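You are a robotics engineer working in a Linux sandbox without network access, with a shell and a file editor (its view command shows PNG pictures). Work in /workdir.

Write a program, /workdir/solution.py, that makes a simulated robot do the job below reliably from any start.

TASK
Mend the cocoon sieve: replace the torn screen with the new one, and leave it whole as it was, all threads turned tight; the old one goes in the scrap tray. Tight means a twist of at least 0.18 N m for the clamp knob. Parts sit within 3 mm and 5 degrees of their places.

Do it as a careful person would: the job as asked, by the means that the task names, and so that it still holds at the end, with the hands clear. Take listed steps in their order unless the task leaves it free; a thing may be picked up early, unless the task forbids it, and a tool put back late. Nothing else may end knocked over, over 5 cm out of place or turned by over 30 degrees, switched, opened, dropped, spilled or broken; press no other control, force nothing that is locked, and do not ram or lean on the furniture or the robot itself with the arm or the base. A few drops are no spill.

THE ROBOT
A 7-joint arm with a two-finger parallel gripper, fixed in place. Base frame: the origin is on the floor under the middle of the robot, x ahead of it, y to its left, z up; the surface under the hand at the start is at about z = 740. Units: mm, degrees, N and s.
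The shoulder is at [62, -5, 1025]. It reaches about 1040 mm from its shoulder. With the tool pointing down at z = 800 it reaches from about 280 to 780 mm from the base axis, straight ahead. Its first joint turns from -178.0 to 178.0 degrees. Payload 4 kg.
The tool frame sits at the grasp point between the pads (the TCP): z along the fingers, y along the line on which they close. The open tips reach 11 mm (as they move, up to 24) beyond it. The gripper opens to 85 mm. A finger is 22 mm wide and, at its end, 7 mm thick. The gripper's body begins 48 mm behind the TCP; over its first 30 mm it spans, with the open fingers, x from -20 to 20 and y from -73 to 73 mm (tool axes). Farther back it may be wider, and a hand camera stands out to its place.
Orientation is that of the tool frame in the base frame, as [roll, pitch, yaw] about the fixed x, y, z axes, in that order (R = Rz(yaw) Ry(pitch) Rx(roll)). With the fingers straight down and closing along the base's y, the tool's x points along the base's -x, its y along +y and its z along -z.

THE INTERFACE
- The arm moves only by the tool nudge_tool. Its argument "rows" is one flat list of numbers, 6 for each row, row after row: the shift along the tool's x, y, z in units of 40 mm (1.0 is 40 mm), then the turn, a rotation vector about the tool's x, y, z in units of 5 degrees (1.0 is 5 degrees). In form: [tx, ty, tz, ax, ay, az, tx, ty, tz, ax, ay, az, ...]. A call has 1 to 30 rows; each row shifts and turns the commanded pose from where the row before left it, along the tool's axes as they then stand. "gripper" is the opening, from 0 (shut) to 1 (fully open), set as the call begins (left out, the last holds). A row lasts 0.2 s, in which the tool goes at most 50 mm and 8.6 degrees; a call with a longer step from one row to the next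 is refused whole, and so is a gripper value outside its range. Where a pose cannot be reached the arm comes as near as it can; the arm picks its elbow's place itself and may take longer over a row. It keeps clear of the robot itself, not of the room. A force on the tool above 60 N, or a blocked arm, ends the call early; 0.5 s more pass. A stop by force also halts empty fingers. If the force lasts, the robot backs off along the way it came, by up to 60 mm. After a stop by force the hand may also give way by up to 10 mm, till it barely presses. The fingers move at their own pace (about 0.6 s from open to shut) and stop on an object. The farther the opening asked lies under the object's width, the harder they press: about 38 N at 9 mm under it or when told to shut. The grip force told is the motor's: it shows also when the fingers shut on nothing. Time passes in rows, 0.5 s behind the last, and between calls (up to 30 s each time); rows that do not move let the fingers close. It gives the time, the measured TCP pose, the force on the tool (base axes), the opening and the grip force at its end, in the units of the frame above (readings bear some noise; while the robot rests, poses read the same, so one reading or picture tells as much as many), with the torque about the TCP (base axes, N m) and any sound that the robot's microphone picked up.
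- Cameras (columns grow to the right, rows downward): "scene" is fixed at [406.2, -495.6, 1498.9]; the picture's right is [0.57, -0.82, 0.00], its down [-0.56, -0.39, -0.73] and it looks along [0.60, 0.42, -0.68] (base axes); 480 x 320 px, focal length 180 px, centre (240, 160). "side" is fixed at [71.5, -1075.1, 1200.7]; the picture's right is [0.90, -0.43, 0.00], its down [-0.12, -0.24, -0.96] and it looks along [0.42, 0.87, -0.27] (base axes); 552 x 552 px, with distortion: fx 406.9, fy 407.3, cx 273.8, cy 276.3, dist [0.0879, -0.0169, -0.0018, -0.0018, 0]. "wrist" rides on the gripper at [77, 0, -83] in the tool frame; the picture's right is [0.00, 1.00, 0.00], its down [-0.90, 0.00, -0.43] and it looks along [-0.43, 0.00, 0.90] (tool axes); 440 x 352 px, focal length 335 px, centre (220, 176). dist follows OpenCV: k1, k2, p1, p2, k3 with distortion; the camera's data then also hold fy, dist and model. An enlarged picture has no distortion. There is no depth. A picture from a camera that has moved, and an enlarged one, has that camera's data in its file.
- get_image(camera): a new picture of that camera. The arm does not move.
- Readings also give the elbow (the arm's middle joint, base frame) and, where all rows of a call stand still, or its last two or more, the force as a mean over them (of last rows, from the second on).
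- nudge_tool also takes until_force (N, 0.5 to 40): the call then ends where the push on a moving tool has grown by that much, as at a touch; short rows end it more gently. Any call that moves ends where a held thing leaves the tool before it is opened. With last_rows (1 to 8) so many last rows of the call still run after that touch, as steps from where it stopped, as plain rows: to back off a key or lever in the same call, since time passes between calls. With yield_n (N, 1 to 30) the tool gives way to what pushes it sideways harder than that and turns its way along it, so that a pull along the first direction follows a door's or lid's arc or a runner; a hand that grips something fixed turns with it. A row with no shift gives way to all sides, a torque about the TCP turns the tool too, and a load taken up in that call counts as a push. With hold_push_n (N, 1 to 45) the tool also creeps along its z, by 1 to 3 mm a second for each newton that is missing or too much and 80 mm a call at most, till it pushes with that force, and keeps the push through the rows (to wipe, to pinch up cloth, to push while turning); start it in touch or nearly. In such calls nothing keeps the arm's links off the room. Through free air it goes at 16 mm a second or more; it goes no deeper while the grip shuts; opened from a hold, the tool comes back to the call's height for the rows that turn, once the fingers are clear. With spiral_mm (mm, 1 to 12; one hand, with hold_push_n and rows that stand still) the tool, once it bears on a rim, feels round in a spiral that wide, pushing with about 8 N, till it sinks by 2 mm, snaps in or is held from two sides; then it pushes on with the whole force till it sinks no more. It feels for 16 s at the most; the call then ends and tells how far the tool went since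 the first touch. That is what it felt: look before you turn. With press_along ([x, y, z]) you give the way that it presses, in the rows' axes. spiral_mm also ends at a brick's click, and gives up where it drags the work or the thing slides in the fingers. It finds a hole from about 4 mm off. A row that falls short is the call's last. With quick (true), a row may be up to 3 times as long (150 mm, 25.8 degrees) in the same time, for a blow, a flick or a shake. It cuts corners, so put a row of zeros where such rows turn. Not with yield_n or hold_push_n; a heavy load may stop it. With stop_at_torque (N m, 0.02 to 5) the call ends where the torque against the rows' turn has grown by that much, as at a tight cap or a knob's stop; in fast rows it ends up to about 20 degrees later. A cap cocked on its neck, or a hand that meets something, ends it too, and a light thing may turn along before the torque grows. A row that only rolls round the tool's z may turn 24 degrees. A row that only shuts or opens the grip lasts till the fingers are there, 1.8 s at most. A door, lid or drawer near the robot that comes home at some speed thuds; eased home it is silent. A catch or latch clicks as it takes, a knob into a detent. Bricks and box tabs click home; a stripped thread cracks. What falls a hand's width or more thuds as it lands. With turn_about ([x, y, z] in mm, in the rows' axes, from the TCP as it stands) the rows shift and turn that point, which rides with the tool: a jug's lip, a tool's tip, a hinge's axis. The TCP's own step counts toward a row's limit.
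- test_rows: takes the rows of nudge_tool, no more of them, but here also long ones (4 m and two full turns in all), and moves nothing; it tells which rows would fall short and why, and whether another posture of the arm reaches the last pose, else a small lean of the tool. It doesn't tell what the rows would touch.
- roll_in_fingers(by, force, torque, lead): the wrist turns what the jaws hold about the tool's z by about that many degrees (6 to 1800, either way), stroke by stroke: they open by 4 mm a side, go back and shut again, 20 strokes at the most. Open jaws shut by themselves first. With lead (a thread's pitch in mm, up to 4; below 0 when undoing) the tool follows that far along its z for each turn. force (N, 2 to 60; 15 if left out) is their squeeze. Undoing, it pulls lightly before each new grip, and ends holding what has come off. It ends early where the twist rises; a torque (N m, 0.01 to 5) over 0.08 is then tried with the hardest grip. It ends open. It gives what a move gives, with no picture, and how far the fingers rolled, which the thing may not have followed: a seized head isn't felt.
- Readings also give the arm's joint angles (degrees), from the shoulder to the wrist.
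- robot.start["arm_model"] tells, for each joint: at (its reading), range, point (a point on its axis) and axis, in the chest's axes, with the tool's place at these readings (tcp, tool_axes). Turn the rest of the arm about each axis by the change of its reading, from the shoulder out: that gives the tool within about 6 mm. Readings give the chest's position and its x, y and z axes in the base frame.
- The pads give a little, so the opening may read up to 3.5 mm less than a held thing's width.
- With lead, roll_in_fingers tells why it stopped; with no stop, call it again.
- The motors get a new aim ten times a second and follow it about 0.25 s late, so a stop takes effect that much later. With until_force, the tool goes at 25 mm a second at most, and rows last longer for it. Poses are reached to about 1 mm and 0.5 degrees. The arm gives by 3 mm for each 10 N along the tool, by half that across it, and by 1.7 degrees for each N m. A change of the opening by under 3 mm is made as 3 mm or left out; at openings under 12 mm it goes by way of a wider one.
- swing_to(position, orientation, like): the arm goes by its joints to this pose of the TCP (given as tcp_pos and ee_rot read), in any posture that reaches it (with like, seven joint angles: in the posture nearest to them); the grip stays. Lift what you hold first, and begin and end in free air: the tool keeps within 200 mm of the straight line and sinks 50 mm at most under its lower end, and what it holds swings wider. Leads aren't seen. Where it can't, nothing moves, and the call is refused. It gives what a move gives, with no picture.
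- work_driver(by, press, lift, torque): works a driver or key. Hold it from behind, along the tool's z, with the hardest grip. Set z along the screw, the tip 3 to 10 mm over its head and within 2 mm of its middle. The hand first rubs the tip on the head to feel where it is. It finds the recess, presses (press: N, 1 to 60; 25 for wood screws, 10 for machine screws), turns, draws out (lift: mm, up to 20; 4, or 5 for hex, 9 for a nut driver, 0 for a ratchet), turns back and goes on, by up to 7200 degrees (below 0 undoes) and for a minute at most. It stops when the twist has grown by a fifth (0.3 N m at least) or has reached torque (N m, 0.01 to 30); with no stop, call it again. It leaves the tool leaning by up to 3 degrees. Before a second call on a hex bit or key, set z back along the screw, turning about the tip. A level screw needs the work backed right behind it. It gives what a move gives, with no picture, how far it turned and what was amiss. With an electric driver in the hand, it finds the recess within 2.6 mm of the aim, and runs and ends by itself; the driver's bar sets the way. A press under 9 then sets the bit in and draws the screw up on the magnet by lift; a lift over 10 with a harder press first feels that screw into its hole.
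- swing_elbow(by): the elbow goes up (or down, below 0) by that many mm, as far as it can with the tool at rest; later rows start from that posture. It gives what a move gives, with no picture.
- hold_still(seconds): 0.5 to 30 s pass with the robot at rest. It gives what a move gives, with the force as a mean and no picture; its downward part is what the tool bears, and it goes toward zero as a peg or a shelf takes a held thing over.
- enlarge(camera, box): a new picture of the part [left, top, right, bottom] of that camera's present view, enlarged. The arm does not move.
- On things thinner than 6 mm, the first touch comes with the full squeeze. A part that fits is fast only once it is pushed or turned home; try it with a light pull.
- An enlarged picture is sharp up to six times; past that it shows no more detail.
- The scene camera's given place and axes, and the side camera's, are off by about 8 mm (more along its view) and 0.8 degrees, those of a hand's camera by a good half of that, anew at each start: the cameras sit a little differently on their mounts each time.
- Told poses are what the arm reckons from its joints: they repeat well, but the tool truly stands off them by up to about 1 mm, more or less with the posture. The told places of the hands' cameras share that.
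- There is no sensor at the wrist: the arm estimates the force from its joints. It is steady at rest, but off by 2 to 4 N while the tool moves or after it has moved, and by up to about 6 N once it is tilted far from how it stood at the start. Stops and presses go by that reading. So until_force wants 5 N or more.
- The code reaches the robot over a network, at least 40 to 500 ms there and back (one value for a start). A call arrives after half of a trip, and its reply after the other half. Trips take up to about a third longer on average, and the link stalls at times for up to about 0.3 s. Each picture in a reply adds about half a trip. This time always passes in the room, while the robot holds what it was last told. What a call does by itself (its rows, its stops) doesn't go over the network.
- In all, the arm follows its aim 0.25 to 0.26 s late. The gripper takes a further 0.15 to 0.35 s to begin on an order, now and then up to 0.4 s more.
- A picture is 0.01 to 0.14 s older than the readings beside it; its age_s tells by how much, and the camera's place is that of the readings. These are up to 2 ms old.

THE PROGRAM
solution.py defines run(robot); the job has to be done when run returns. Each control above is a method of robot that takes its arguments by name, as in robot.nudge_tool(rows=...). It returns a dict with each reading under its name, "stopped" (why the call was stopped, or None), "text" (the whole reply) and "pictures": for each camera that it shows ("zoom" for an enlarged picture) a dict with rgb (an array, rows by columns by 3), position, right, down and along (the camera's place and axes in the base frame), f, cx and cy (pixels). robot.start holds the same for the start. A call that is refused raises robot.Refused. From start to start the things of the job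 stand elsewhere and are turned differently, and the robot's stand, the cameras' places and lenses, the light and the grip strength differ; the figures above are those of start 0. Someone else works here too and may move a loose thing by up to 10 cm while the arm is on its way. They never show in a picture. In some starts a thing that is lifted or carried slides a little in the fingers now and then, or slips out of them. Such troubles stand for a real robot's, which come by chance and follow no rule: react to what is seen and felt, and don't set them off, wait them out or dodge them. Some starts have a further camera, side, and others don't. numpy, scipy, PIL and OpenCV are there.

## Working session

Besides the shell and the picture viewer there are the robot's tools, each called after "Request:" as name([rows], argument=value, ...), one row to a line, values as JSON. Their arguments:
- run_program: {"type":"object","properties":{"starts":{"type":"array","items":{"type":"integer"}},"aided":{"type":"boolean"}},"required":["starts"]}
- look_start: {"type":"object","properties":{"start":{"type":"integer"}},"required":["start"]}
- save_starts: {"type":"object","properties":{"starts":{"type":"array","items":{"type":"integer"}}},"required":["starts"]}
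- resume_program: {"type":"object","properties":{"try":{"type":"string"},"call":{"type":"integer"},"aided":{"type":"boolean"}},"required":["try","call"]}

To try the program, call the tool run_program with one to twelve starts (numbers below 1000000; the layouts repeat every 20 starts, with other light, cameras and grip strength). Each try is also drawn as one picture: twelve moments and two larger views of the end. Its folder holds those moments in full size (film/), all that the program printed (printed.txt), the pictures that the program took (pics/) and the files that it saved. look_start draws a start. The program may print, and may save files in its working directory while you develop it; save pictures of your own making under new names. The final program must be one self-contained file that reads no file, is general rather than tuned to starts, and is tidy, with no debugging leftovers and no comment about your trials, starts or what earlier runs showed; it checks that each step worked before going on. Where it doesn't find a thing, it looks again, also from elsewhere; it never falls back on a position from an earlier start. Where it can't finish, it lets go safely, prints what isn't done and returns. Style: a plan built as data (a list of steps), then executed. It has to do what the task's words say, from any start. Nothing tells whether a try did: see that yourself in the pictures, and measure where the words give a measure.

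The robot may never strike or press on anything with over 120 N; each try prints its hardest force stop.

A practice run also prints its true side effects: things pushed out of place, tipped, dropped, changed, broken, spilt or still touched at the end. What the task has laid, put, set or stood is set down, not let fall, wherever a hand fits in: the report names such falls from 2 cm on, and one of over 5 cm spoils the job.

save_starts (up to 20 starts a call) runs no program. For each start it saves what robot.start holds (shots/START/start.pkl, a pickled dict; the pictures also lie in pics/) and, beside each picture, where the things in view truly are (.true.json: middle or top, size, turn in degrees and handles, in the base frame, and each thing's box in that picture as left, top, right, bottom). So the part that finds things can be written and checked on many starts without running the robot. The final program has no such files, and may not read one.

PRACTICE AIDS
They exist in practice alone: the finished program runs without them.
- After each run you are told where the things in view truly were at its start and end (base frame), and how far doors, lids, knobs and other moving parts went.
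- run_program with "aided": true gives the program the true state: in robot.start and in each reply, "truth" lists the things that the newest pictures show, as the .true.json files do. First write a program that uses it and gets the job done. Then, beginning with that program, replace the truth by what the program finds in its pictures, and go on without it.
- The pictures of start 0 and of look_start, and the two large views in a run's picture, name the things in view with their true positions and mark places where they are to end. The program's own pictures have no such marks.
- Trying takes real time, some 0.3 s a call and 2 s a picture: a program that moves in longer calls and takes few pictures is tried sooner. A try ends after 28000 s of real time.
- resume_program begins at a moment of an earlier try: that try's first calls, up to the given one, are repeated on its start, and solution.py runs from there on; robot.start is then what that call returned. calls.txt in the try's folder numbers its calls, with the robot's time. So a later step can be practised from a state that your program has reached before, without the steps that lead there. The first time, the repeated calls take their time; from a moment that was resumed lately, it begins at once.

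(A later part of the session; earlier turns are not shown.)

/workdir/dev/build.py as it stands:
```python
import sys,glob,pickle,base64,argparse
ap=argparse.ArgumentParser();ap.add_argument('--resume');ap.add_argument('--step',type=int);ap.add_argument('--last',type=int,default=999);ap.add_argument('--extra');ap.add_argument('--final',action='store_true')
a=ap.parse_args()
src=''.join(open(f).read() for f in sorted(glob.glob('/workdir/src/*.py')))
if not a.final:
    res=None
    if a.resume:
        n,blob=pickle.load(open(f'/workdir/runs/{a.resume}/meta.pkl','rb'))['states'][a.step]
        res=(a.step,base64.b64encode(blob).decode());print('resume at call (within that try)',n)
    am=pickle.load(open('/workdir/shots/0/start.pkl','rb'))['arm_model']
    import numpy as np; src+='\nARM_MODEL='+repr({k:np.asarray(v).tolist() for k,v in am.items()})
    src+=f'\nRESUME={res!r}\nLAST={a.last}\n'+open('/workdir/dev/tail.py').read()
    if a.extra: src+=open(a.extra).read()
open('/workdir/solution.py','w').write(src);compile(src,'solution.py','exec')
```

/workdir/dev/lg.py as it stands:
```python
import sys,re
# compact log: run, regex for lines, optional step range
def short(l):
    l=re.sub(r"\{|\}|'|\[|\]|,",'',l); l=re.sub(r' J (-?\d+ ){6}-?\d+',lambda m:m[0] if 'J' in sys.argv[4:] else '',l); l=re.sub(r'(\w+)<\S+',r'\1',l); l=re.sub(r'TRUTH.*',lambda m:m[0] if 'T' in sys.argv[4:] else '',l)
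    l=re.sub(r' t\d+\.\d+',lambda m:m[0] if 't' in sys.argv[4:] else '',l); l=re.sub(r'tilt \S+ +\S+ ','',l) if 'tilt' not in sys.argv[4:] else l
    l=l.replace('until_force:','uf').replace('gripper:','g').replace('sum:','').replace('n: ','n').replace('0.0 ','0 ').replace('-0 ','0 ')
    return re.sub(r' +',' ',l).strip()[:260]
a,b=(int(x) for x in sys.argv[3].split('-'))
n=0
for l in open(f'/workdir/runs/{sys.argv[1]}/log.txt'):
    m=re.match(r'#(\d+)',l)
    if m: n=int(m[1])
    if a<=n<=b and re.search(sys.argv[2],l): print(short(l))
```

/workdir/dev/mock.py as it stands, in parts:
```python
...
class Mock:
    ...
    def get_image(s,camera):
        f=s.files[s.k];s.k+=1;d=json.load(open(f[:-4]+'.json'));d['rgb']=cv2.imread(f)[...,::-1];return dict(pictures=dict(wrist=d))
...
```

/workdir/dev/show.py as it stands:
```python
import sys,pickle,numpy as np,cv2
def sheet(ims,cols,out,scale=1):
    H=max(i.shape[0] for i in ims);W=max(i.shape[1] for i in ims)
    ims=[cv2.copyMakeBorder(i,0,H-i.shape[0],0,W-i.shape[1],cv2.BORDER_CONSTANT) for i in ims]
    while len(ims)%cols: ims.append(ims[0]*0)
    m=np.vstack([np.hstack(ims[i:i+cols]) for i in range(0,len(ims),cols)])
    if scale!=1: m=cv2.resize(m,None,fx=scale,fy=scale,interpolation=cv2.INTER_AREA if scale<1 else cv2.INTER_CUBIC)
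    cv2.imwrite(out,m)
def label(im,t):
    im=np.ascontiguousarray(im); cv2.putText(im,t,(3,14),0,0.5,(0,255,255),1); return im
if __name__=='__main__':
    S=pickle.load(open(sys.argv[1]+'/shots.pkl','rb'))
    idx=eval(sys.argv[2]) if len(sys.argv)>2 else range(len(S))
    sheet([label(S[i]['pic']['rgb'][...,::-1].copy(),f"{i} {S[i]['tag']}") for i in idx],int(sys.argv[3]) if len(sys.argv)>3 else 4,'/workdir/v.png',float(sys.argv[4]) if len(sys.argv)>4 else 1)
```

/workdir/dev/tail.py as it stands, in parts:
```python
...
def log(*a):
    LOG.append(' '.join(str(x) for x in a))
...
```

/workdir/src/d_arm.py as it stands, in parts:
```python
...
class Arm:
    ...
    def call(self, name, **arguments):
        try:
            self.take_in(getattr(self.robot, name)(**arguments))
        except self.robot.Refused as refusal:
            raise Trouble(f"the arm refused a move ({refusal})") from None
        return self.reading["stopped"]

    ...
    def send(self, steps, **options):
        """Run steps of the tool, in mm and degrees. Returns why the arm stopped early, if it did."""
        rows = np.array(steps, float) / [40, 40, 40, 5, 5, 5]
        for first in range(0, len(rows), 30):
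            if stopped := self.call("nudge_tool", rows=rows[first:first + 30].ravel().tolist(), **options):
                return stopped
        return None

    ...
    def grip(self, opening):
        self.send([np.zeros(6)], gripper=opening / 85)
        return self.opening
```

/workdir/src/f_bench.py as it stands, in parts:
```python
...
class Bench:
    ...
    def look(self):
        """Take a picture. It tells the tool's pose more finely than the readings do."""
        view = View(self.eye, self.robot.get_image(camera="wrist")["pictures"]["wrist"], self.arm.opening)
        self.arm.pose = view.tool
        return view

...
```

```bash
cd /workdir && python3 dev/lg.py 026_start87 . 228-243 T; echo; python3 dev/lg.py 026_start89 . 268-305 T | cut -c1-240; python3 dev/pics.py 2 1.5 026_start87:54,55
```

```text
#228 let_go g 24 n1 0 0 0 0 0 0 573.6 103.1 836.9 179.6 -0.1 8.9 F 0.1 -0.4 0.6 M 0.16 0.03 -0.02 w 24.3
#229 let_go n2 0.1 0.2 -30 0 0 0 573.3 103.1 867.0 179.6 -0.2 8.9 F -0.3 -0.6 -1.7 M 0.14 -0.1 -0.07 w 24.3
#230 travel g 24 n6 -88.5 0 -41.8 0.4 -0.2 -0.2 486.5 90 908.5 180 0 8.9 F 0.1 0.1 1.4 M -0.17 0.14 0.18 w 23.9
#231 pic53 look TRUTH green screen 564.0 50 817.0 -171.0 0
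spot green screen 565.02 51.21 827.8 yaw 9.11 s 0.29
fit green screen 564.35 50.06 827.72 yaw 9.04 tilt 0. -0. q 1.00
==== step 13 after call 231 put_on yellow screen
#232 travel g 24 n9 -24.4 181.3 65.8 -0.1 0 -0.1 490.2 -92.9 842.5 -179.8 0.2 8.9 F 0.4 -0.9 1.2 M 0.17 0.11 0.01 w 24.3
#233 pic54 look
spot yellow screen 570.35 -131.65 761.8 yaw 9.00 s 0.30
fit yellow screen 569.78 -131.6 761.94 yaw 9.19 q 0.99
#234 close_on n5 90 -0.3 49.7 -0.2 0.2 -0.3 580.1 -77.9 793.1 179.8 0 9.4 F -0.6 -0.9 -0.5 M -0.01 0 0.03 w 24.3
#235 close_on uf 6.0 n7 -0.8 0.3 20.3 0.2 0 0.2 578.3 -78.7 772.4 179.9 -0.1 9.3 F 0 0.1 1.1 M 0.11 -0.08 0.01 w 23.9
#236 close_on g 0 n1 0 0 0 0 0 0 578.3 -78.7 772.7 179.9 -0.1 9.3 F 0.5 -0.3 1.7 M 0.16 -0.1 -0.02 w 8.0
#237 lift uf 8 n6 0.1 0.1 -30 0 0 0 578.2 -78.9 803.4 179.9 -0.2 9.3 F -0.5 0.5 -2.8 M -0.01 0.01 -0.17 w 8.0
#238 travel n6 30.3 -55.2 -141.4 0.1 -0.2 0.3 599.2 -19.7 944.0 179.9 0.2 9.1 F 0.3 -1.5 -0.4 M 0.16 0 0.04 w 8.0
#239 pic55 look TRUTH yellow screen 593.0 -72.0 910 -171.0 19
fit yellow screen 592.55 -73.46 925.87 yaw 8.88 q 0.40
fit yellow screen 592.62 -73.56 925.56 yaw 8.94 q 0.40
!!!! TROUBLE the yellow screen has slid in the fingers
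#240 free_hand g 0 n1 0 0 0 0 0 0 599.3 -19.7 944.1 -180 0.2 9.1 F 0.4 -0.8 -0.7 M 0.06 0.05 0.03 w 8.0
#241 free_hand uf 20 n1 0 0 -0.7 0 0 0 599.5 -19.8 944.6 -180 0.2 9.1 F 0.5 -0.6 -0.8 M 0.04 0.04 0.03 w 8.0
#242 travel n13 -241.5 158.4 127.4 -0.1 0.2 -45.0 453.7 -291.0 817.3 -179.9 0.2 53.7 F 0.6 -1.1 -1.0 M 0.24 0.11 0.13 w 8.0
#243 set_down uf 6.0 n9 -0.6 1.6 41.7 -0.1 0.2 -0.4 454.3 -291.9 814.1 -179.9 0 54.0 F -0.5 1.4 -2.0 M -0.14 0.08 -0.09 w 8.0 STOP stopped in row 3: the force on the tool changed by as much as was asked; the commanded pose now lies on the rows line as far alon
!!!! TROUBLE something is in the way of the yellow screen

#268 let_go g 24 n1 0 0 0 0 0 0 421.0 88.9 881.4 -180 0.2 36.2 F 0.3 -1.6 0.2 M 0.18 0.1 -0.11 w 24.1
#269 let_go n2 -0.1 0 -30 0 0 0 420.4 88.9 911.3 180 -0.1 36.2 F 0.8 -0.8 -1.3 M 0.1 0.11 -0.21 w 24.1
#270 travel g 24 n4 -89.6 -0.8 -35.7 0 -0.1 0.4 347.2 36.7 947.0 179.8 -0.2 35.7 F 1.7 -0.5 0.3 M 0.06 0.26 -0.15 w 24.1
#271 pic55 look
spot clamp frame 436.05 35.94 866.1 yaw 35.82 s 0.35
fit clamp frame 436.07 36.45 865.97 yaw 36.14 tilt 0. -0. q 0.98
==== step 15 after call 271 screw_on first clamp knob
#272 travel g 44 n16 227.1 25.3 109.8 0.2 -0.4 99.4 582.9 -34.9 836.3 -179.8 0.2 -63.7 F 0.9 -1.7 0.9 M 0.19 0.23 -0.13 w 43.9
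#273 pic56 look
spot first clamp knob 582.28 -35.04 755.19 yaw -93.60 s 0.91
fit first clamp knob 581.49 -35.39 755.18 yaw -93.60 q 1.00
#274 close_on n2 0.1 0.9 48.7 -0.2 0.1 0 581.5 -35.7 787.1 179.5 0.2 -63.7 F 0 -1.0 1.2 M 0.07 0.11 -0.15 w 43.9
#275 close_on uf 6.0 n7 -0.2 -0.2 19.7 0.5 0.2 -0.1 581.4 -34.7 767.5 179.8 -0.2 -63.6 F 0.9 -0.3 2.2 M -0.04 0.06 -0.08 w 43.9
#276 close_on g 0 n1 0 0 0 0 0 0 581.5 -35.0 768.3 -179.8 0 -63.5 F 0.7 -0.7 -0.1 M 0.19 0.07 -0.12 w 27.2
#277 lift uf 8 n6 0 -0.1 -30 0 0 0 581.9 -35.1 798.4 -179.8 0 -63.5 F 1.0 -0.4 -1.7 M 0 0.2 -0.29 w 27.2
#278 travel n28 -66.1 -86.0 -182.6 -0.2 -0.3 -189.6 435.6 36.6 980.5 179.9 0.2 126.0 F 1.8 -1.4 -0.8 M 0.2 0.34 -0.07 w 26.8
#279 pic57 look TRUTH clamp knob 437.0 36.0 962.0 -9.0 1
spot clamp frame 436.43 36.8 866.1 yaw 36.14 s 0.72
fit clamp frame 436.12 36.78 866.74 yaw 36.07 q 0.98
#280 travel n8 35.5 81.4 60.6 0.2 0.1 54.6 511.4 92.5 920.2 -179.9 0.1 71.6 F 1.1 -1.0 2.0 M -0.02 0.21 -0.24 w 26.8
#281 pic58 look TRUTH clamp knob 512.0 91.0 901.0 -63.0 0
fit first clamp knob 510.99 91.37 908.38 yaw 71.70 q 0.80
fit first clamp knob 510.99 91.35 908.37 yaw 71.70 q 0.74
check_hold slid -0.48 -0.06 0.73 -0. -0. 0.
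#282 set_on_stud uf 6.0 n13 0.3 0.2 19.3 0 0 0.2 511.0 92.5 900.2 -179.9 0.1 71.2 F 0.9 -1.6 1.1 M 0.23 0.22 -0.13 w 26.8
#283 set_on_stud n3 0 2.5 0 0 0 0 512.2 92.4 900.6 -179.6 0.1 71.2 F -2.4 0 1.6 M 0.17 0.37 -0.18 w 26.8
#284 set_on_stud n5 0 -5.0 0 0 0 0 510.6 92.8 900.5 179.8 0 71.2 F 5.1 -2.3 -0.2 M 0.11 0.12 -0.19 w 26.8
#285 set_on_stud n3 2.5 2.5 0 0 0 0 511.2 93.5 900.6 -179.9 0.3 71.1 F 1.1 -4.1 0.4 M 0.08 0.24 -0.24 w 26.8
#286 set_on_stud n5 -5.0 0 0 0 0 0 511.0 92.3 900.4 180 -0.2 71.3 F 3.4 1.6 -1.2 M 0.14 0.16 -0.19 w 26.8
#287 set_on_stud n1 2.9 0.3 0 0 0 0 511.1 92.3 900.3 -179.9 0.1 71.2 F 1.6 -1.6 -0.5 M 0.17 0.24 -0.15 w 26.8
centre 0.41 0.35 play 1.6 res -0.57 -0.19
#288 set_on_stud uf 6.0 n2 0.6 0.2 2.7 -0.1 0.1 -0.3 511.5 92.8 898.5 -179.8 0.1 71.6 F -0.2 -2.4 0.7 M 0.18 0.08 -0.16 w 26.8
#289 wind roll_in_fingers by: 720 lead: 1.0 force: 20 torque: 0.3 510.9 92.3 895.5 -179.7 -0.1 -108.8 F 0.8 -1.3 0.2 M 0.11 0.13 -0.1 w 40.8 fingers rolled: 720 strokes: 5
#290 wind n1 0 0 0 -0.3 -0.1 0 511.1 92.2 895.7 179.8 0 -108.8 F 0.6 -1.6 -0.7 M 0.16 0.15 -0.12 w 40.8
#291 wind roll_in_fingers by: 720 lead: 1.0 force: 20 torque: 0.3 511.3 92.3 892.8 179.6 -0.2 -109.3 F -0.3 -1.5 0.7 M 0.21 0.05 -0.14 w 40.8 fingers rolled: 720 strokes: 6
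#292 wind n1 0 0 -2.5 0.4 -0.2 0 511.2 92.4 895.0 -179.9 -0.3 -109.3 F 0.8 -1.0 -0.5 M 0.2 0.23 -0.12 w 40.8
#293 wind roll_in_fingers by: 720 lead: 1.0 force: 20 torque: 0.3 511.2 92.7 894.0 -179.2 -0.3 -109.4 F 0.1 -1.6 0.8 M 0.25 0.05 -0.19 w 41.2 fingers rolled: 720 strokes: 6
#294 wind n1 0 0 -1.3 -0.8 -0.3 0 511.3 92.6 895.1 -179.8 -0.3 -109.4 F 0 -2.0 0.8 M 0.35 0.07 -0.19 w 41.2
#295 wind roll_in_fingers by: 720 lead: 1.0 force: 20 torque: 0.3 545.3 85.1 893.6 179.8 0.3 -81.6 F -0.3 -1.1 0.1 M 0.14 0.2 -0.25 w 0 STOP the grip shut on nothing fingers rolled: 245.0 strokes: 5 stopped: the grip shut on nothing
!!!! TROUBLE the first clamp knob has left the fingers
#296 free_hand g 0 n1 0 0 0 0 0 0 545.2 85.1 893.6 179.8 0.3 -81.6 F -0.2 -1.2 0 M 0.16 0.22 -0.25 w 0
#297 survey n5 -0.9 0.6 -176.5 0 0 0 544.9 85.4 1070.8 180 0.2 -81.6 F 0.7 -0.3 -0.9 M -0.02 0.16 -0.17 w 0
#298 survey swing_to position483.46747611176363 74.56790927522334 1220.1 orientation180 -17 9.999890795234265 like: 9.999890795234265 5 0 72 0 86 0 484.2 74.8 1220.1 179.9 -16.9 9.9 F 0.6 -0.8 -1.1 M 0.14 0.17 -0.13 w 0
#299 travel g 85 n5 -9.4 -194.9 -3.1 7.7 0.1 -25.0 406.5 252.4 1220.6 179.7 -17.1 36.1 F 0.7 -2.8 -0.1 M 0.45 0.12 -0.01 w 84.8
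#300 pic59 look TRUTH sieve pan 448.0 22.0 809.0 -158.0 0; new screen 447.0 21.0 795.0 -158.0 0; green screen 447.0 22.0 817.0 -158.0 0; yellow screen 447.0 22.0 839.0 -158.0 0; clamp frame 448.0 22.0 858.0 -157.0 0; clamp knob 534.0 57.0 8
#301 travel g 85 n7 -9.3 254.6 -1.4 -9.8 -0.3 32.7 490.2 16.7 1218.8 -179.9 -16.8 2.1 F -0.6 -0.4 0.1 M 0.1 0.01 -0.08 w 84.8
#302 pic60 look TRUTH clamp knob 534.0 57.0 873.0 170 0
#303 travel g 85 n7 -10.3 256.4 -4.8 -10 0.1 32.7 423.6 -228.6 1219.4 180 -16.6 -32.2 F 0.2 -1.3 0.5 M 0.29 0.09 -0.09 w 84.8
#304 pic61 look
#305 travel g 85 n7 -9.4 253.1 -3.3 -9.8 0.3 32.4 236.1 -393.0 1219.7 179.9 -17.3 -65.9 F 0.2 -0.6 0.3 M 0.14 0.11 -0.12 w 84.8
```

View /workdir/v.png

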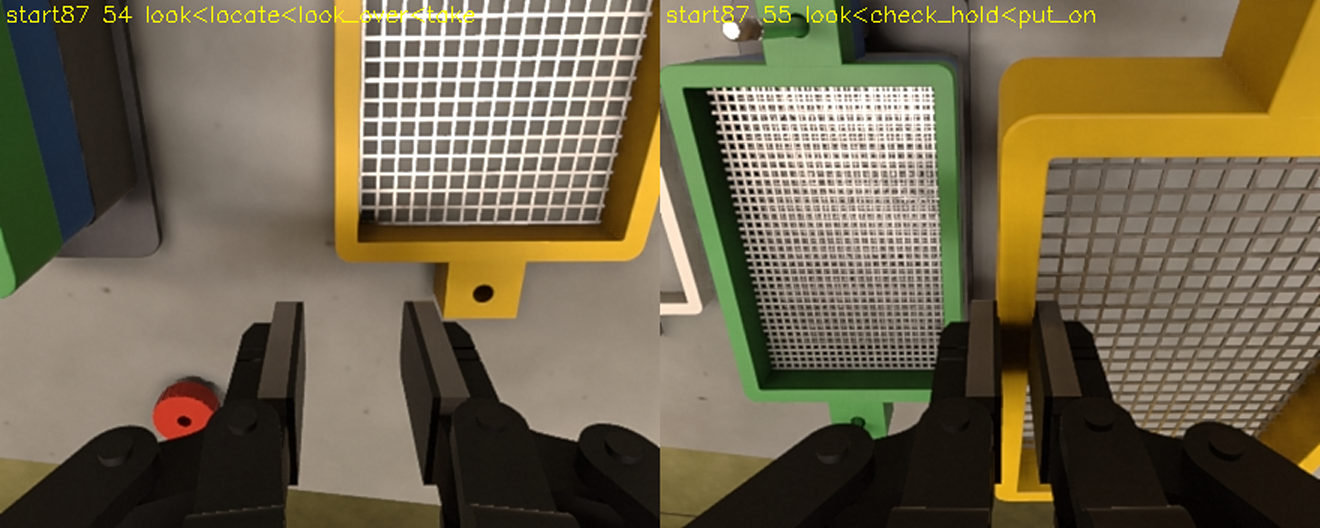

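```bash
cd /workdir && ls runs/026_start89 runs/026_start89/film; sed -n '289,297p' runs/026_start89/calls.txt | cut -c1-400; grep -n '^#29[1-5]' runs/026_start89/log.txt | cut -c1-600; grep -h "roll_in_fingers.*'lead': 1.0" runs/02[3-6]*/log.txt | grep STOP | sed -E "s/.*torque': 0.3\} //" | cut -c1-330 | sed -E 's/F \[.*\] w/w/' | sed -E 's/^\[[^]]*\] //' | cut -c1-260 | head -50
```

```text
runs/026_start89:
calls.txt
film
film.png
log.txt
meta.pkl
pics
printed.txt
solution.py

runs/026_start89/film:
00_0s.png
01_28s.png
02_60s.png
03_88s.png
04_111s.png
05_321s.png
06_446s.png
07_625s.png
08_773s.png
09_962s.png
10_1143s.png
11_1380s.png
289 1022.3 s roll_in_fingers
290 1023.1 s nudge_tool
291 1082.5 s roll_in_fingers
292 1083.4 s nudge_tool
293 1142.8 s roll_in_fingers
294 1143.6 s nudge_tool
295 1199.1 s roll_in_fingers
296 1199.9 s nudge_tool
297 1201.5 s nudge_tool
467:#291 t1082.5 wind<screw_on roll_in_fingers {'by': 720, 'lead': 1.0, 'force': 20, 'torque': 0.3} [511.3, 92.3, 892.8] [179.6, -0.2, -109.3] F [-0.3, -1.5, 0.7] M [0.21, 0.05, -0.14] w 40.8 J [34, 32, 34, 97, -21, 57, -102]  ['fingers rolled: 720.0', 'strokes: 6']
468:#292 t1083.4 wind<screw_on  {'n': 1, 'sum': [0.0, 0.0, -2.5, 0.4, -0.2, 0.0]} [511.2, 92.4, 895.0] [-179.9, -0.3, -109.3] F [0.8, -1.0, -0.5] M [0.2, 0.23, -0.12] w 40.8 J [34, 32, 34, 98, -20, 57, -102]  
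469:#293 t1142.8 wind<screw_on roll_in_fingers {'by': 720, 'lead': 1.0, 'force': 20, 'torque': 0.3} [511.2, 92.7, 894.0] [-179.2, -0.3, -109.4] F [0.1, -1.6, 0.8] M [0.25, 0.05, -0.19] w 41.2 J [34, 32, 34, 98, -20, 56, -102]  ['fingers rolled: 720.0', 'strokes: 6']
470:#294 t1143.6 wind<screw_on  {'n': 1, 'sum': [0.0, 0.0, -1.3, -0.8, -0.3, 0.0]} [511.3, 92.6, 895.1] [-179.8, -0.3, -109.4] F [0.0, -2.0, 0.8] M [0.35, 0.07, -0.19] w 41.2 J [34, 32, 34, 98, -20, 56, -102]  
471:#295 t1199.1 wind<screw_on roll_in_fingers {'by': 720, 'lead': 1.0, 'force': 20, 'torque': 0.3} [545.3, 85.1, 893.6] [179.8, 0.3, -81.6] F [-0.3, -1.1, 0.1] M [0.14, 0.2, -0.25] w 0.0 J [26, 35, 25, 91, -17, 59, -77] STOP the grip shut on nothing ['fingers rolled: 245.0', 'strokes: 5', 'stopped: the grip shut on nothing']
[-179.6, -0.7, -33.2] w 41.1 J [-22, 51, 5, 55, -4, 74, -6] STOP the twist at the wrist rose to the torque asked for ['fingers rolled: 172.0', 'strokes: 5', 'stopped: the twist at the wrist rose to the torque asked for']
[179.9, -0.3, -138.6] w 41.1 J [-14, 37, 36, 90, -23, 61, -83] STOP the twist at the wrist rose to the torque asked for ['fingers rolled: 27.0', 'strokes: 2', 'stopped: the twist at the wrist rose to the torque asked for']
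[-179.9, -0.5, -24.1] w 41.2 J [-5, 37, 5, 83, -4, 60, -13] STOP the twist at the wrist rose to the torque asked for ['fingers rolled: 72.0', 'strokes: 3', 'stopped: the twist at the wrist rose to the torque asked for']
[180.0, 0.2, -107.0] w 41.2 J [37, 24, 56, 120, -26, 50, -73] STOP the twist at the wrist rose to the torque asked for ['fingers rolled: 27.0', 'strokes: 2', 'stopped: the twist at the wrist rose to the torque asked for']
[-179.9, 0.0, -42.2] w 41.1 J [-20, 58, 6, 39, -5, 82, -18] STOP the twist at the wrist rose to the torque asked for ['fingers rolled: 63.0', 'strokes: 3', 'stopped: the twist at the wrist rose to the torque asked for']
[-179.9, 0.0, -179.0] w 41.1 J [-2, 40, 46, 90, -31, 64, -124] STOP the twist at the wrist rose to the torque asked for ['fingers rolled: 28.0', 'strokes: 2', 'stopped: the twist at the wrist rose to the torque asked for']
[-179.7, -0.9, -41.5] w 41.0 J [-11, 57, 6, 42, -5, 80, -26] STOP the twist at the wrist rose to the torque asked for ['fingers rolled: 80.0', 'strokes: 3', 'stopped: the twist at the wrist rose to the torque asked for']
[-179.2, 0.0, -107.9] w 41.0 J [7, 33, 29, 94, -19, 57, -79] STOP the twist at the wrist rose to the torque asked for ['fingers rolled: 691.0', 'strokes: 7', 'stopped: the twist at the wrist rose to the torque asked for']
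[-179.8, -0.1, -13.7] w 41.2 J [7, 28, 6, 99, -4, 53, -13] STOP the twist at the wrist rose to the torque asked for ['fingers rolled: 73.0', 'strokes: 3', 'stopped: the twist at the wrist rose to the torque asked for']
[-179.8, -0.1, -150.7] w 40.4 J [30, 26, 67, 121, -31, 52, -96] STOP the twist at the wrist rose to the torque asked for ['fingers rolled: 2.0', 'strokes: 2', 'stopped: the twist at the wrist rose to the torque asked for']
[-179.5, -0.9, -40.1] w 41.3 J [32, 24, 26, 109, -14, 49, -39] STOP the twist at the wrist rose to the torque asked for ['fingers rolled: 113.0', 'strokes: 4', 'stopped: the twist at the wrist rose to the torque asked for']
[179.8, -0.1, 2.6] w 41.7 J [-1, 4, -1, 135, 0, 40, 2] STOP the twist at the wrist rose to the torque asked for ['fingers rolled: 43.0', 'strokes: 3', 'stopped: the twist at the wrist rose to the torque asked for']
[179.9, -0.3, -92.9] w 41.6 J [-9, 59, 15, 37, -13, 85, -74] STOP the twist at the wrist rose to the torque asked for ['fingers rolled: 127.0', 'strokes: 5', 'stopped: the twist at the wrist rose to the torque asked for']
[179.8, -0.2, -117.2] w 41.2 J [3, 35, 31, 91, -20, 60, -84] STOP the twist at the wrist rose to the torque asked for ['fingers rolled: 37.0', 'strokes: 2', 'stopped: the twist at the wrist rose to the torque asked for']
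[179.6, 0.3, 90.7] w 41.2 J [-18, 37, -23, 87, 16, 59, 82] STOP the twist at the wrist rose to the torque asked for ['fingers rolled: 202.0', 'strokes: 5', 'stopped: the twist at the wrist rose to the torque asked for']
[-179.7, -0.2, -136.7] w 41.5 J [43, 22, 64, 124, -26, 49, -100] STOP the twist at the wrist rose to the torque asked for ['fingers rolled: 2.0', 'strokes: 2', 'stopped: the twist at the wrist rose to the torque asked for']
[-179.9, -0.4, -17.2] w 41.3 J [13, 46, 3, 66, -2, 68, -27] STOP the twist at the wrist rose to the torque asked for ['fingers rolled: 86.0', 'strokes: 3', 'stopped: the twist at the wrist rose to the torque asked for']
[179.9, -0.1, -95.6] w 41.3 J [46, 29, 38, 104, -22, 54, -95] STOP the twist at the wrist rose to the torque asked for ['fingers rolled: 47.0', 'strokes: 2', 'stopped: the twist at the wrist rose to the torque asked for']
[-179.7, -0.5, -27.9] w 41.3 J [-8, 34, 7, 88, -5, 57, -11] STOP the twist at the wrist rose to the torque asked for ['fingers rolled: 72.0', 'strokes: 3', 'stopped: the twist at the wrist rose to the torque asked for']
[179.7, -0.2, -132.4] w 41.6 J [24, 25, 63, 121, -29, 51, -77] STOP the twist at the wrist rose to the torque asked for ['fingers rolled: 704.0', 'strokes: 7', 'stopped: the twist at the wrist rose to the torque asked for']
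[-180.0, 0.2, -22.4] w 41.2 J [-8, 37, 5, 84, -4, 60, -8] STOP the twist at the wrist rose to the torque asked for ['fingers rolled: 122.0', 'strokes: 3', 'stopped: the twist at the wrist rose to the torque asked for']
[-179.8, 0.0, -139.9] w 41.2 J [2, 28, 44, 108, -24, 53, -87] STOP the twist at the wrist rose to the torque asked for ['fingers rolled: 47.0', 'strokes: 2', 'stopped: the twist at the wrist rose to the torque asked for']
[179.8, 0.3, -81.6] w 0.0 J [26, 35, 25, 91, -17, 59, -77] STOP the grip shut on nothing ['fingers rolled: 245.0', 'strokes: 5', 'stopped: the grip shut on nothing']
[-179.5, -0.7, -55.2] w 41.2 J [-27, 55, 8, 46, -7, 78, -23] STOP the twist at the wrist rose to the torque asked for ['fingers rolled: 63.0', 'strokes: 3', 'stopped: the twist at the wrist rose to the torque asked for']
[-179.7, -0.2, -158.5] w 40.3 J [-5, 36, 42, 95, -27, 60, -103] STOP the twist at the wrist rose to the torque asked for ['fingers rolled: 2.0', 'strokes: 2', 'stopped: the twist at the wrist rose to the torque asked for']
```

```bash
cd /workdir && for i in 1 2 3 4 5 6 7; do echo "--- x$i"; cat dev/x$i.py; done | cut -c1-200 | head -130; grep -n '^==== step' runs/026_start89/log.txt | tail -3
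```

```text
--- x1
def after(job,i):
    step,*args=PLAN[i]
    if step.__name__=='take_off':
        # pictures of the pan past the held part
        t=job.arm.pose; side=np.sign((inv(t)@job.pan)[1,3])
        job.travel(job.arm.raised(t@shift(-15,side*125,0),job.table+CLEAR)); job.look()
        job.travel(job.arm.raised(t@shift(-15,side*125,0),job.table+CLEAR+50)); job.look()
        if args[0] in (TORN,YELLOW):
            job.travel(job.arm.raised(t@shift(10,side*100,0),job.table+CLEAR)); v=job.look()
            for sx in (-1,1):
                u=v.project(carry(job.pan,[sx*93,0,128])).round()
                if 40<u[0]<400 and 32<u[1]<320: job.robot.enlarge(camera='wrist',box=[int(u[0]-40),int(u[1]-32),int(u[0]+40),int(u[1]+32)])
    if step.__name__=='scrap':
        job.look()
        for h in (0,90):
            job.travel(hand(job.pan[:3,3]+[0,0,260],yaw_of(job.pan)+h+(0 if abs(wrap(yaw_of(job.pan)+h))<120 else 180)),gripper=1.0); job.look()
        if 'side' in job.robot.start['pictures']: job.robot.get_image(camera='side')
--- x2
def after(job,i):
    step,*args=PLAN[i]
    if step.__name__=='screw_on':
        knob=args[0]
        tool,rise=job.gauge(knob,STROKE/2)
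        job.close_on(tool,knob_grasp(0),knob)
        job.spin(360*(rise-1.3),stop_at_torque=0.2)
        job.let_go()
        tool,rise=job.gauge(knob,STROKE/2)
        job.close_on(tool,knob_grasp(0),knob)
        if rise>0.7:
            job.spin(360*(rise-0.65),stop_at_torque=0.2); job.arm.grip(40); job.arm.roll(-360*(rise-0.65)); job.arm.grip(0)
        if knob is KNOBS[0]:
            for k in range(2):
                st=job.arm.roll(300,0.8,per_row=5,stop_at_torque=0.15)
                if st: break
                job.arm.grip(40); job.arm.roll(-300); job.arm.grip(0)
            job.arm.call('hold_still',seconds=0.5); job.look()
            for k in range(6):
                job.arm.roll(3,0)
                if abs(job.arm.reading['moment'][2])>0.5: break
            job.look()
        else:
            job.arm.call('roll_in_fingers',by=500,torque=0.3,lead=1.0,force=20); job.look()
            job.arm.call('roll_in_fingers',by=60,torque=0.3,lead=1.0,force=20); job.look()
        job.let_go()
        job.gauge(knob,STROKE/2)
--- x3
def experiment(job,first):
    a=job.arm; a.straighten(1220); a.travel(hand([500,-100,1000],7.3),1000); a.send([[0,0,2,0,0,0]]); a.call('hold_still',seconds=1)
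    cmd=job.look().tool.copy(); rng=np.random.default_rng(0)
    f=lambda T:' '.join('%5.2f'%x for x in change_of(inv(cmd)@T))
    for k in range(16):
        st=np.round(np.r_[rng.normal(0,.5,2),3*(-1)**k,rng.normal(0,.12,2)*(k>5),rng.normal(0,.2)],1)
        a.send([st]); cmd=cmd@nudged(st); log('X',st,'read',f(a.pose),'| cam',f(job.look().tool))
    for k in range(8):
        n=[1,3][k%2]; st=np.array([[0,40,0,0,0,0],[0,-40,0,0,0,0],[30,0,0,0,0,5],[-30,0,0,0,0,-5]][k//2],float)
        a.send([st]*n); cmd=cmd@np.linalg.matrix_power(nudged(st),n); log('X',st,n,'read',f(a.pose),'| cam',f(job.look().tool))
        st=np.array([0,0,3*(-1)**k,0,0,0.]); a.send([st]); cmd=cmd@nudged(st); log('X',st,'read',f(a.pose),'| cam',f(job.look().tool))
--- x4

PLAN[:] = PLAN[:4] + [(Job.unscrew, KNOBS[1]), (Job.screw_on, KNOBS[1])]
_call = Arm.call
def _c(self, name, **k):
    r = _call(self, name, **k)
    if name == 'roll_in_fingers' or 'spiral_mm' in k: log('REPLY', {a: b for a, b in self.reading.items() if a not in ('text', 'truth', 'pictures', 'chest axes', 'chest position', 'elbow')}, repr(self
    return r
Arm.call = _c
--- x5

def experiment(job, first):
    a = job.arm; b = float(a.polar(a.pose[:3, 3])[1]); r = a.reading
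    log('J', r['joint angles'], r['tcp_pos'], r['ee_rot'])
    like = [b, 5, 0, 72, 0, 86, 0]; h = float(heading_of(a.pose))
    tests = [dict(position=a.point(430, b, 1220).tolist(), orientation=[180, -17, b], like=like),
             dict(position=a.point(430, b, 1220).tolist(), orientation=[180, 0, h], like=like),
             dict(position=a.point(430, b, 1100).tolist(), orientation=[180, 0, h], like=like),
             dict(position=r['tcp_pos'], orientation=r['ee_rot'], like=like)]
    for t in tests:
        try:
            a.call('swing_to', **t); log('OK')
            a.call('swing_to', position=r['tcp_pos'], orientation=r['ee_rot'], like=r['joint angles']); log('back')
        except Trouble as e: pass
--- x6

def experiment(job, first):
    a = job.arm; part = YELLOW
    m = MET
    job.held, job.in_hand, job.pan = part, np.array(m['in_hand']), np.array(m['pan'])
    job.grasp = wall_grasps()[0]
    job.check_hold()
    tips = STUD_TOP + part.height - seat_height(part)
    tool = job.seat(part) @ inv(job.in_hand); cmd = a.pose
    def move(goal, **k):
        nonlocal cmd
        n = int(np.ceil(norm((goal - cmd)[:3, 3]) / 3)); st = np.round(change_of(inv(cmd) @ goal) / n, 1)
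        a.send([st] * n, **k); cmd = cmd @ np.linalg.matrix_power(nudged(st), n)
    move(shift(0, 0, tips + 2) @ tool); move(shift(0, 0, tips - 8) @ tool)
    for dx, dy in [(0, 0), (0, 1), (0, -1), (1, 0), (-1, 0), (0, 2), (0, -2), (2, 0), (-2, 0), (1, 1), (1, -1), (-1, 1), (-1, -1), (0, 3), (0, -3)]:
        t = tool @ shift(dx, dy)
        move(shift(0, 0, tips - 8) @ t); a.call('hold_still', seconds=0.5); f0 = np.r_[a.reading['force'], a.reading['moment']]
        move(shift(0, 0, tips - 15.5) @ t); a.call('hold_still', seconds=0.5); f1 = np.r_[a.reading['force'], a.reading['moment']]
        e = change_of(inv(shift(0, 0, tips - 15.5) @ tool) @ job.look().tool)
        R = np.kron(np.eye(2), tool[:3, :3].T)
        log('X', dx, dy, 'before', R @ f0, 'after', R @ f1, 'pose', e)
        move(shift(0, 0, tips - 8) @ t)
--- x7

_fp = Arm.centre
def _fpl(self, aim, *a):
    r = _fp(self, aim, *a); log('X c', change_of(inv(aim) @ r[0])[:2], round(r[1], 1), 'res', change_of(inv(r[0]) @ self.pose)[:2]); return r
Arm.centre = _fpl
def experiment(job, first):
    a = job.arm; part = YELLOW
    m = MET
    job.held, job.in_hand, job.pan = part, np.array(m['in_hand']), np.array(m['pan'])
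    job.grasp = wall_grasps()[0]
    pan = job.pan
    for dx, dy, dr in 2 * [(0, 0, 0), (1.2, 0, 0), (-1.2, 0, 0.3), (0, 2.8, 0), (1.4, 1.3, 0.3), (-1.4, 1.3, -0.3), (0, 1, 0.5), (0, 1, -0.5)]:
        job.pan = pan @ flat(dx, dy, 0, dr); log('X ====', dx, dy, dr)
        try: job.slip_on(part); log('X seated')
        except Trouble as t: log('X trouble', t)
        log('X lift', a.feel(a.raised(a.pose, 935), step=5, force=20))
327:==== step 13 after call 206 put_on ['yellow screen']
379:==== step 14 after call 237 put_on ['clamp frame']
439:==== step 15 after call 271 screw_on ['first clamp knob']
```

```bash
cd /workdir && cat > dev/x8.py <<'E'

def experiment(job, first):
    a = job.arm
    a.call('hold_still', seconds=0.5); job.look()
    a.call('roll_in_fingers', by=720, lead=1.0, force=20, torque=0.3); log(a.reading['text']); job.look()
E
python3 dev/build.py --extra dev/x8.py --resume 026_start89 --step 15
```

```text
resume at call (within that try) 271
```

Request:
resume_program(try="026_start89", call=294, aided=true)

```text
start 89: the program ran to its end; ended at 1198 s after 4 calls; force stops 0; side effects: none; picture: runs/027_start89/film.png
truly, at the start (base frame, mm): sieve pan middle [438.0, 36.0, 809.0], turned -144.0 degrees; new screen middle [724.0, -408.0, 751.0], turned -93.0 degrees; green screen middle [438.0, 36.0, 817.0], turned -144.0 degrees; yellow screen middle [438.0, 36.0, 839.0], turned -144.0 degrees; clamp frame middle [438.0, 36.0, 858.0], turned -144.0 degrees; clamp knob middle [513.0, 91.0, 873.0], turned -144.0 degrees; clamp knob middle [363.0, -19.0, 873.0], turned -144.0 degrees; torn screen middle [438.0, 36.0, 795.0], turned -144.0 degrees; scrap tray top [710.0, 148.0, 744.0], turned -86.0 degrees
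truly, at the end (base frame, mm): sieve pan middle [440.0, 23.0, 809.0], turned -155.0 degrees; new screen middle [440.0, 22.0, 795.0], turned -155.0 degrees; green screen middle [440.0, 23.0, 817.0], turned -155.0 degrees; yellow screen middle [439.0, 23.0, 839.0], turned -155.0 degrees; clamp frame middle [441.0, 23.0, 858.0], turned -155.0 degrees; clamp knob middle [524.0, 62.0, 873.0], turned 163.0 degrees; clamp knob middle [331.0, -121.0, 747.0], turned -19.0 degrees; torn screen middle [710.0, 148.0, 755.0], turned -86.0 degrees; scrap tray top [710.0, 148.0, 744.0], turned -86.0 degrees; scrap tray middle [710.0, 148.0, 757.0], turned -86.0 degrees; aerator leaflet middle [939.0, 85.0, 873.0], turned -90.0 degrees; small clay pot middle [835.0, 380.0, 768.0], turned -90.0 degrees
```

```bash
cd /workdir; cut -c1-420 runs/027_start89/log.txt; ls runs/027_start89/film; python3 dev/pics.py 2 1.5 027_start89:0,1
```

```text
#1 t1144.7  hold_still {'seconds': 0.5} [511.4, 93.0, 895.2] [-179.7, -0.3, -109.4] F [-0.1, -1.9, 0.7] M [0.34, 0.06, -0.2] w 41.2 J [34, 32, 34, 98, -20, 56, -102]  
#2 pic0 look  TRUTH sieve pan 438.0 37.0 809.0 -144.0 0; new screen 439.0 36.0 795.0 -144.0 0; green screen 438.0 37.0 817.0 -144.0 0; yellow screen 438.0 37.0 839.0 -144.0 0; clamp frame 439.0 37.0 858.0 -144.0 0; clamp knob 513.0 92.0 873.0 -64.0 0; clamp knob 331.0 -121.0 747.0 -19.0 0; torn screen 710.0 148.0 755.0 -86.0 0; scrap tray 710.0 148.0 757.0 -86.0 0
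#3 t1198.1  roll_in_fingers {'by': 720, 'lead': 1.0, 'force': 20, 'torque': 0.3} [546.1, 81.7, 895.6] [-179.3, 0.9, -102.4] F [0.0, -0.8, 0.1] M [0.14, 0.11, -0.2] w 0.0 J [28, 35, 31, 92, -21, 58, -94] STOP the grip shut on nothing ['fingers rolled: 274.0', 'strokes: 5', 'stopped: the grip shut on nothing']
time: 1198.1
tcp_pos: [546.1, 81.7, 895.6]
ee_rot: [-179.3, 0.9, -102.4]
force: [0.0, -0.8, 0.1]
mean force: [-0.08, -0.84, 0.27]
moment: [0.14, 0.11, -0.2]
width: 0.0
grasp_force: 32.1
joint angles: [28.5, 34.6, 30.7, 92.1, -20.8, 58.1, -93.7]
elbow: [275.0, 110.1, 1369.0]
chest position: [-0.0, -0.1, 1024.9]
chest axes: [[1.0, 0.0, 0.0], [0.0, 1.0, 0.0], [0.0, 0.0, 1.0]]
fingers rolled: 274.0
strokes: 5
stopped: the grip shut on nothing
#4 pic1 look  TRUTH sieve pan 440.0 23.0 809.0 -155.0 0; new screen 440.0 22.0 795.0 -155.0 0; green screen 440.0 23.0 817.0 -155.0 0; yellow screen 439.0 23.0 839.0 -155.0 0; clamp frame 441.0 23.0 858.0 -155.0 0; clamp knob 524.0 62.0 873.0 163.0 0
00_0s.png
01_21s.png
02_60s.png
03_81s.png
04_100s.png
05_249s.png
06_363s.png
07_593s.png
08_695s.png
09_818s.png
10_1022s.png
11_1198s.png
```

View /workdir/v.png

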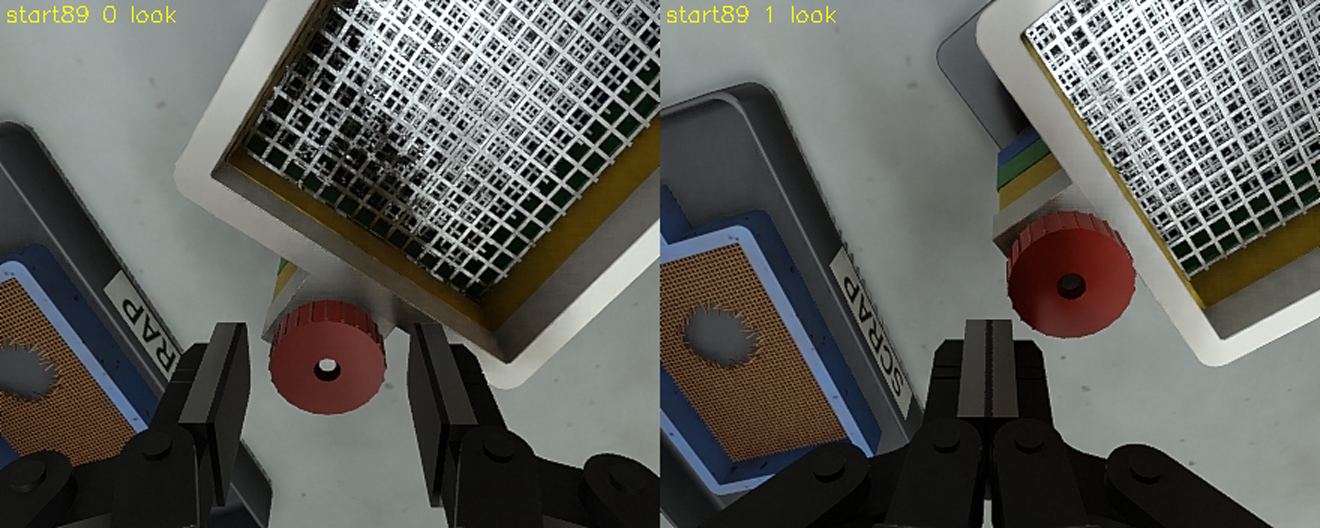

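```bash
cd /workdir && cat > dev/x8.py <<'E'

def tr(job):
    r = job.robot.get_image(camera='wrist')
    log('X   ', [(t['name'][:7], t['centre'], t['yaw']) for t in r['truth'] if t['name'] in ('clamp knob', 'sieve pan')][:2])
def roll(a, by, per=5, **k):
    n = int(np.ceil(abs(by) / per)); return a.send([[0, 0, 0, 0, 0, by / n]] * n, **k)
def show(a, tag):
    r = a.reading; log('X', tag, r['tcp_pos'], r['ee_rot'], 'F', r['force'], 'M', r['moment'], 'w', r['width'], r['grasp_force'], r['stopped'])
def experiment(job, first):
    a = job.arm
    roll(a, -150, 20); show(a, 'back'); a.grip(0); show(a, 'grip'); tr(job)
    for k in range(22):
        roll(a, 10); show(a, k)
        if k % 3 == 2: tr(job)
    a.grip(44); show(a, 'open'); tr(job)
E
python3 dev/build.py --extra dev/x8.py --resume 026_start89 --step 15
```

```text
resume at call (within that try) 271
```

Request:
resume_program(try="026_start89", call=294, aided=true)

```text
start 89: the program ran to its end; ended at 1173 s after 34 calls; force stops 0; side effects: none; picture: runs/028_start89/film.png
truly, at the start (base frame, mm): sieve pan middle [438.0, 36.0, 809.0], turned -144.0 degrees; new screen middle [724.0, -408.0, 751.0], turned -93.0 degrees; green screen middle [438.0, 36.0, 817.0], turned -144.0 degrees; yellow screen middle [438.0, 36.0, 839.0], turned -144.0 degrees; clamp frame middle [438.0, 36.0, 858.0], turned -144.0 degrees; clamp knob middle [513.0, 91.0, 873.0], turned -144.0 degrees; clamp knob middle [363.0, -19.0, 873.0], turned -144.0 degrees; torn screen middle [438.0, 36.0, 795.0], turned -144.0 degrees; scrap tray top [710.0, 148.0, 744.0], turned -86.0 degrees
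truly, at the end (base frame, mm): sieve pan middle [437.0, 38.0, 809.0], turned -145.0 degrees; new screen middle [437.0, 39.0, 795.0], turned -145.0 degrees; green screen middle [437.0, 39.0, 817.0], turned -145.0 degrees; yellow screen middle [437.0, 39.0, 839.0], turned -145.0 degrees; clamp frame middle [438.0, 38.0, 858.0], turned -144.0 degrees; clamp knob middle [513.0, 92.0, 873.0], turned 171.0 degrees; clamp knob middle [331.0, -121.0, 747.0], turned -19.0 degrees; torn screen middle [710.0, 148.0, 755.0], turned -86.0 degrees; scrap tray top [710.0, 148.0, 744.0], turned -86.0 degrees; scrap tray middle [710.0, 148.0, 757.0], turned -86.0 degrees; aerator leaflet middle [939.0, 85.0, 873.0], turned -90.0 degrees
```

```bash
cd /workdir && grep '^X' runs/028_start89/log.txt | tr -d "[],'()" | cut -c1-200
```

```text
X back 510.9 93.6 895.0 -180.0 -0.2 40.6 F -0.4 -1.5 -0.7 M 0.14 0.04 -0.18 w 41.2 0.2 None
X grip 512.4 91.8 895.7 179.8 -0.2 40.5 F 1.4 -2.7 0.4 M -0.02 -0.13 -0.24 w 27.2 39.8 None
X    sieve p 438.0 37.0 809.0 -144.0 clamp k 513.0 92.0 873.0 -64.0
X 0 512.2 91.9 895.7 179.7 -0.3 30.7 F 3.4 -0.8 0.5 M -0.19 0.01 -0.06 w 27.2 39.7 None
X 1 512.1 92.0 895.6 179.8 -0.4 20.8 F 3.7 -0.9 0.0 M 0.04 0.23 -0.09 w 27.2 40.0 None
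X 2 512.0 92.1 895.6 179.8 -0.4 10.9 F 2.2 -1.6 3.2 M 0.04 -0.1 -0.07 w 27.2 39.8 None
X    sieve p 438.0 37.0 809.0 -144.0 clamp k 513.0 92.0 873.0 -93.0
X 3 512.0 92.2 895.5 180.0 -0.3 0.7 F 3.0 -1.0 4.2 M -0.18 0.07 -0.02 w 27.2 39.5 None
X 4 511.7 92.5 895.5 -179.8 -0.4 -9.2 F 2.9 -2.2 0.3 M 0.15 0.1 0.05 w 27.2 39.6 None
X 5 511.5 93.0 895.4 180.0 -0.3 -19.2 F 3.0 -1.8 0.3 M 0.29 0.02 -0.08 w 27.2 39.7 None
X    sieve p 438.0 37.0 809.0 -144.0 clamp k 513.0 92.0 873.0 -122.0
X 6 510.9 93.5 895.4 -179.6 -0.3 -28.9 F 3.9 0.4 -0.3 M 0.16 0.28 0.0 w 27.2 39.5 None
X 7 511.1 93.5 895.3 -179.9 -0.2 -39.0 F 3.0 0.0 -0.2 M 0.09 0.24 -0.2 w 27.6 39.6 None
X 8 511.4 93.2 894.9 -179.9 -0.1 -49.2 F 1.6 0.6 2.9 M -0.06 0.14 -0.07 w 27.6 39.8 None
X    sieve p 438.0 37.0 809.0 -144.0 clamp k 513.0 92.0 873.0 -148.0
X 9 511.7 93.3 894.4 -179.7 -0.2 -59.3 F 2.9 0.5 0.9 M 0.1 0.08 -0.04 w 27.9 39.8 None
X 10 511.6 94.0 893.9 -179.5 0.1 -69.2 F 4.5 0.6 0.1 M 0.2 0.03 -0.03 w 27.9 39.5 None
X 11 512.2 94.7 894.3 -179.8 0.3 -79.6 F 5.0 1.8 0.0 M 0.29 -0.16 -0.18 w 27.6 39.3 None
X    sieve p 438.0 36.0 809.0 -144.0 clamp k 514.0 90.0 873.0 -160.0
X 12 512.8 94.0 894.5 -179.7 0.1 -89.0 F 7.3 1.7 -0.6 M 0.09 0.16 -0.14 w 27.2 40.2 None
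X 13 513.1 93.9 894.4 -179.4 0.1 -98.9 F 8.1 0.4 -0.2 M 0.29 0.25 0.03 w 27.6 39.4 None
X 14 512.6 93.5 894.6 -179.7 0.3 -109.2 F 7.3 1.2 0.2 M 0.08 0.17 0.0 w 27.6 40.1 None
X    sieve p 436.0 35.0 809.0 -145.0 clamp k 512.0 89.0 873.0 -176.0
X 15 512.1 93.5 894.5 -179.8 0.6 -119.3 F 6.1 0.4 -0.1 M 0.7 0.11 -0.05 w 27.9 39.5 None
X 16 511.6 93.5 894.5 -179.8 0.0 -129.4 F 2.6 -0.7 9.2 M -0.23 0.38 -0.37 w 27.6 39.4 None
X 17 511.3 93.2 894.3 -179.7 0.1 -139.1 F 4.4 -0.2 -0.2 M 0.29 0.18 0.05 w 27.2 39.7 None
X    sieve p 435.0 36.0 809.0 -144.0 clamp k 510.0 91.0 873.0 178.0
X 18 511.1 92.9 893.9 -179.9 0.2 -148.9 F 2.7 -0.5 4.6 M -0.4 0.13 -0.15 w 27.6 39.5 None
X 19 510.2 93.1 893.5 -180.0 0.2 -159.2 F 3.6 -0.6 -2.7 M 0.02 0.52 -0.25 w 27.9 39.9 None
X 20 510.2 93.4 893.7 -179.9 -0.1 -169.8 F -0.1 0.4 0.6 M 0.06 -0.19 -0.3 w 27.2 39.5 None
X    sieve p 436.0 38.0 809.0 -144.0 clamp k 511.0 93.0 873.0 172.0
X 21 511.4 92.7 894.2 -179.8 0.2 -179.1 F 2.1 -1.6 0.3 M 0.07 0.51 -0.01 w 27.2 39.7 None
X open 510.8 93.2 895.3 -179.8 0.3 -179.6 F -0.1 -1.1 0.7 M 0.16 0.07 -0.2 w 44.5 0.0 None
X    sieve p 437.0 38.0 809.0 -145.0 clamp k 513.0 92.0 873.0 171.0
```

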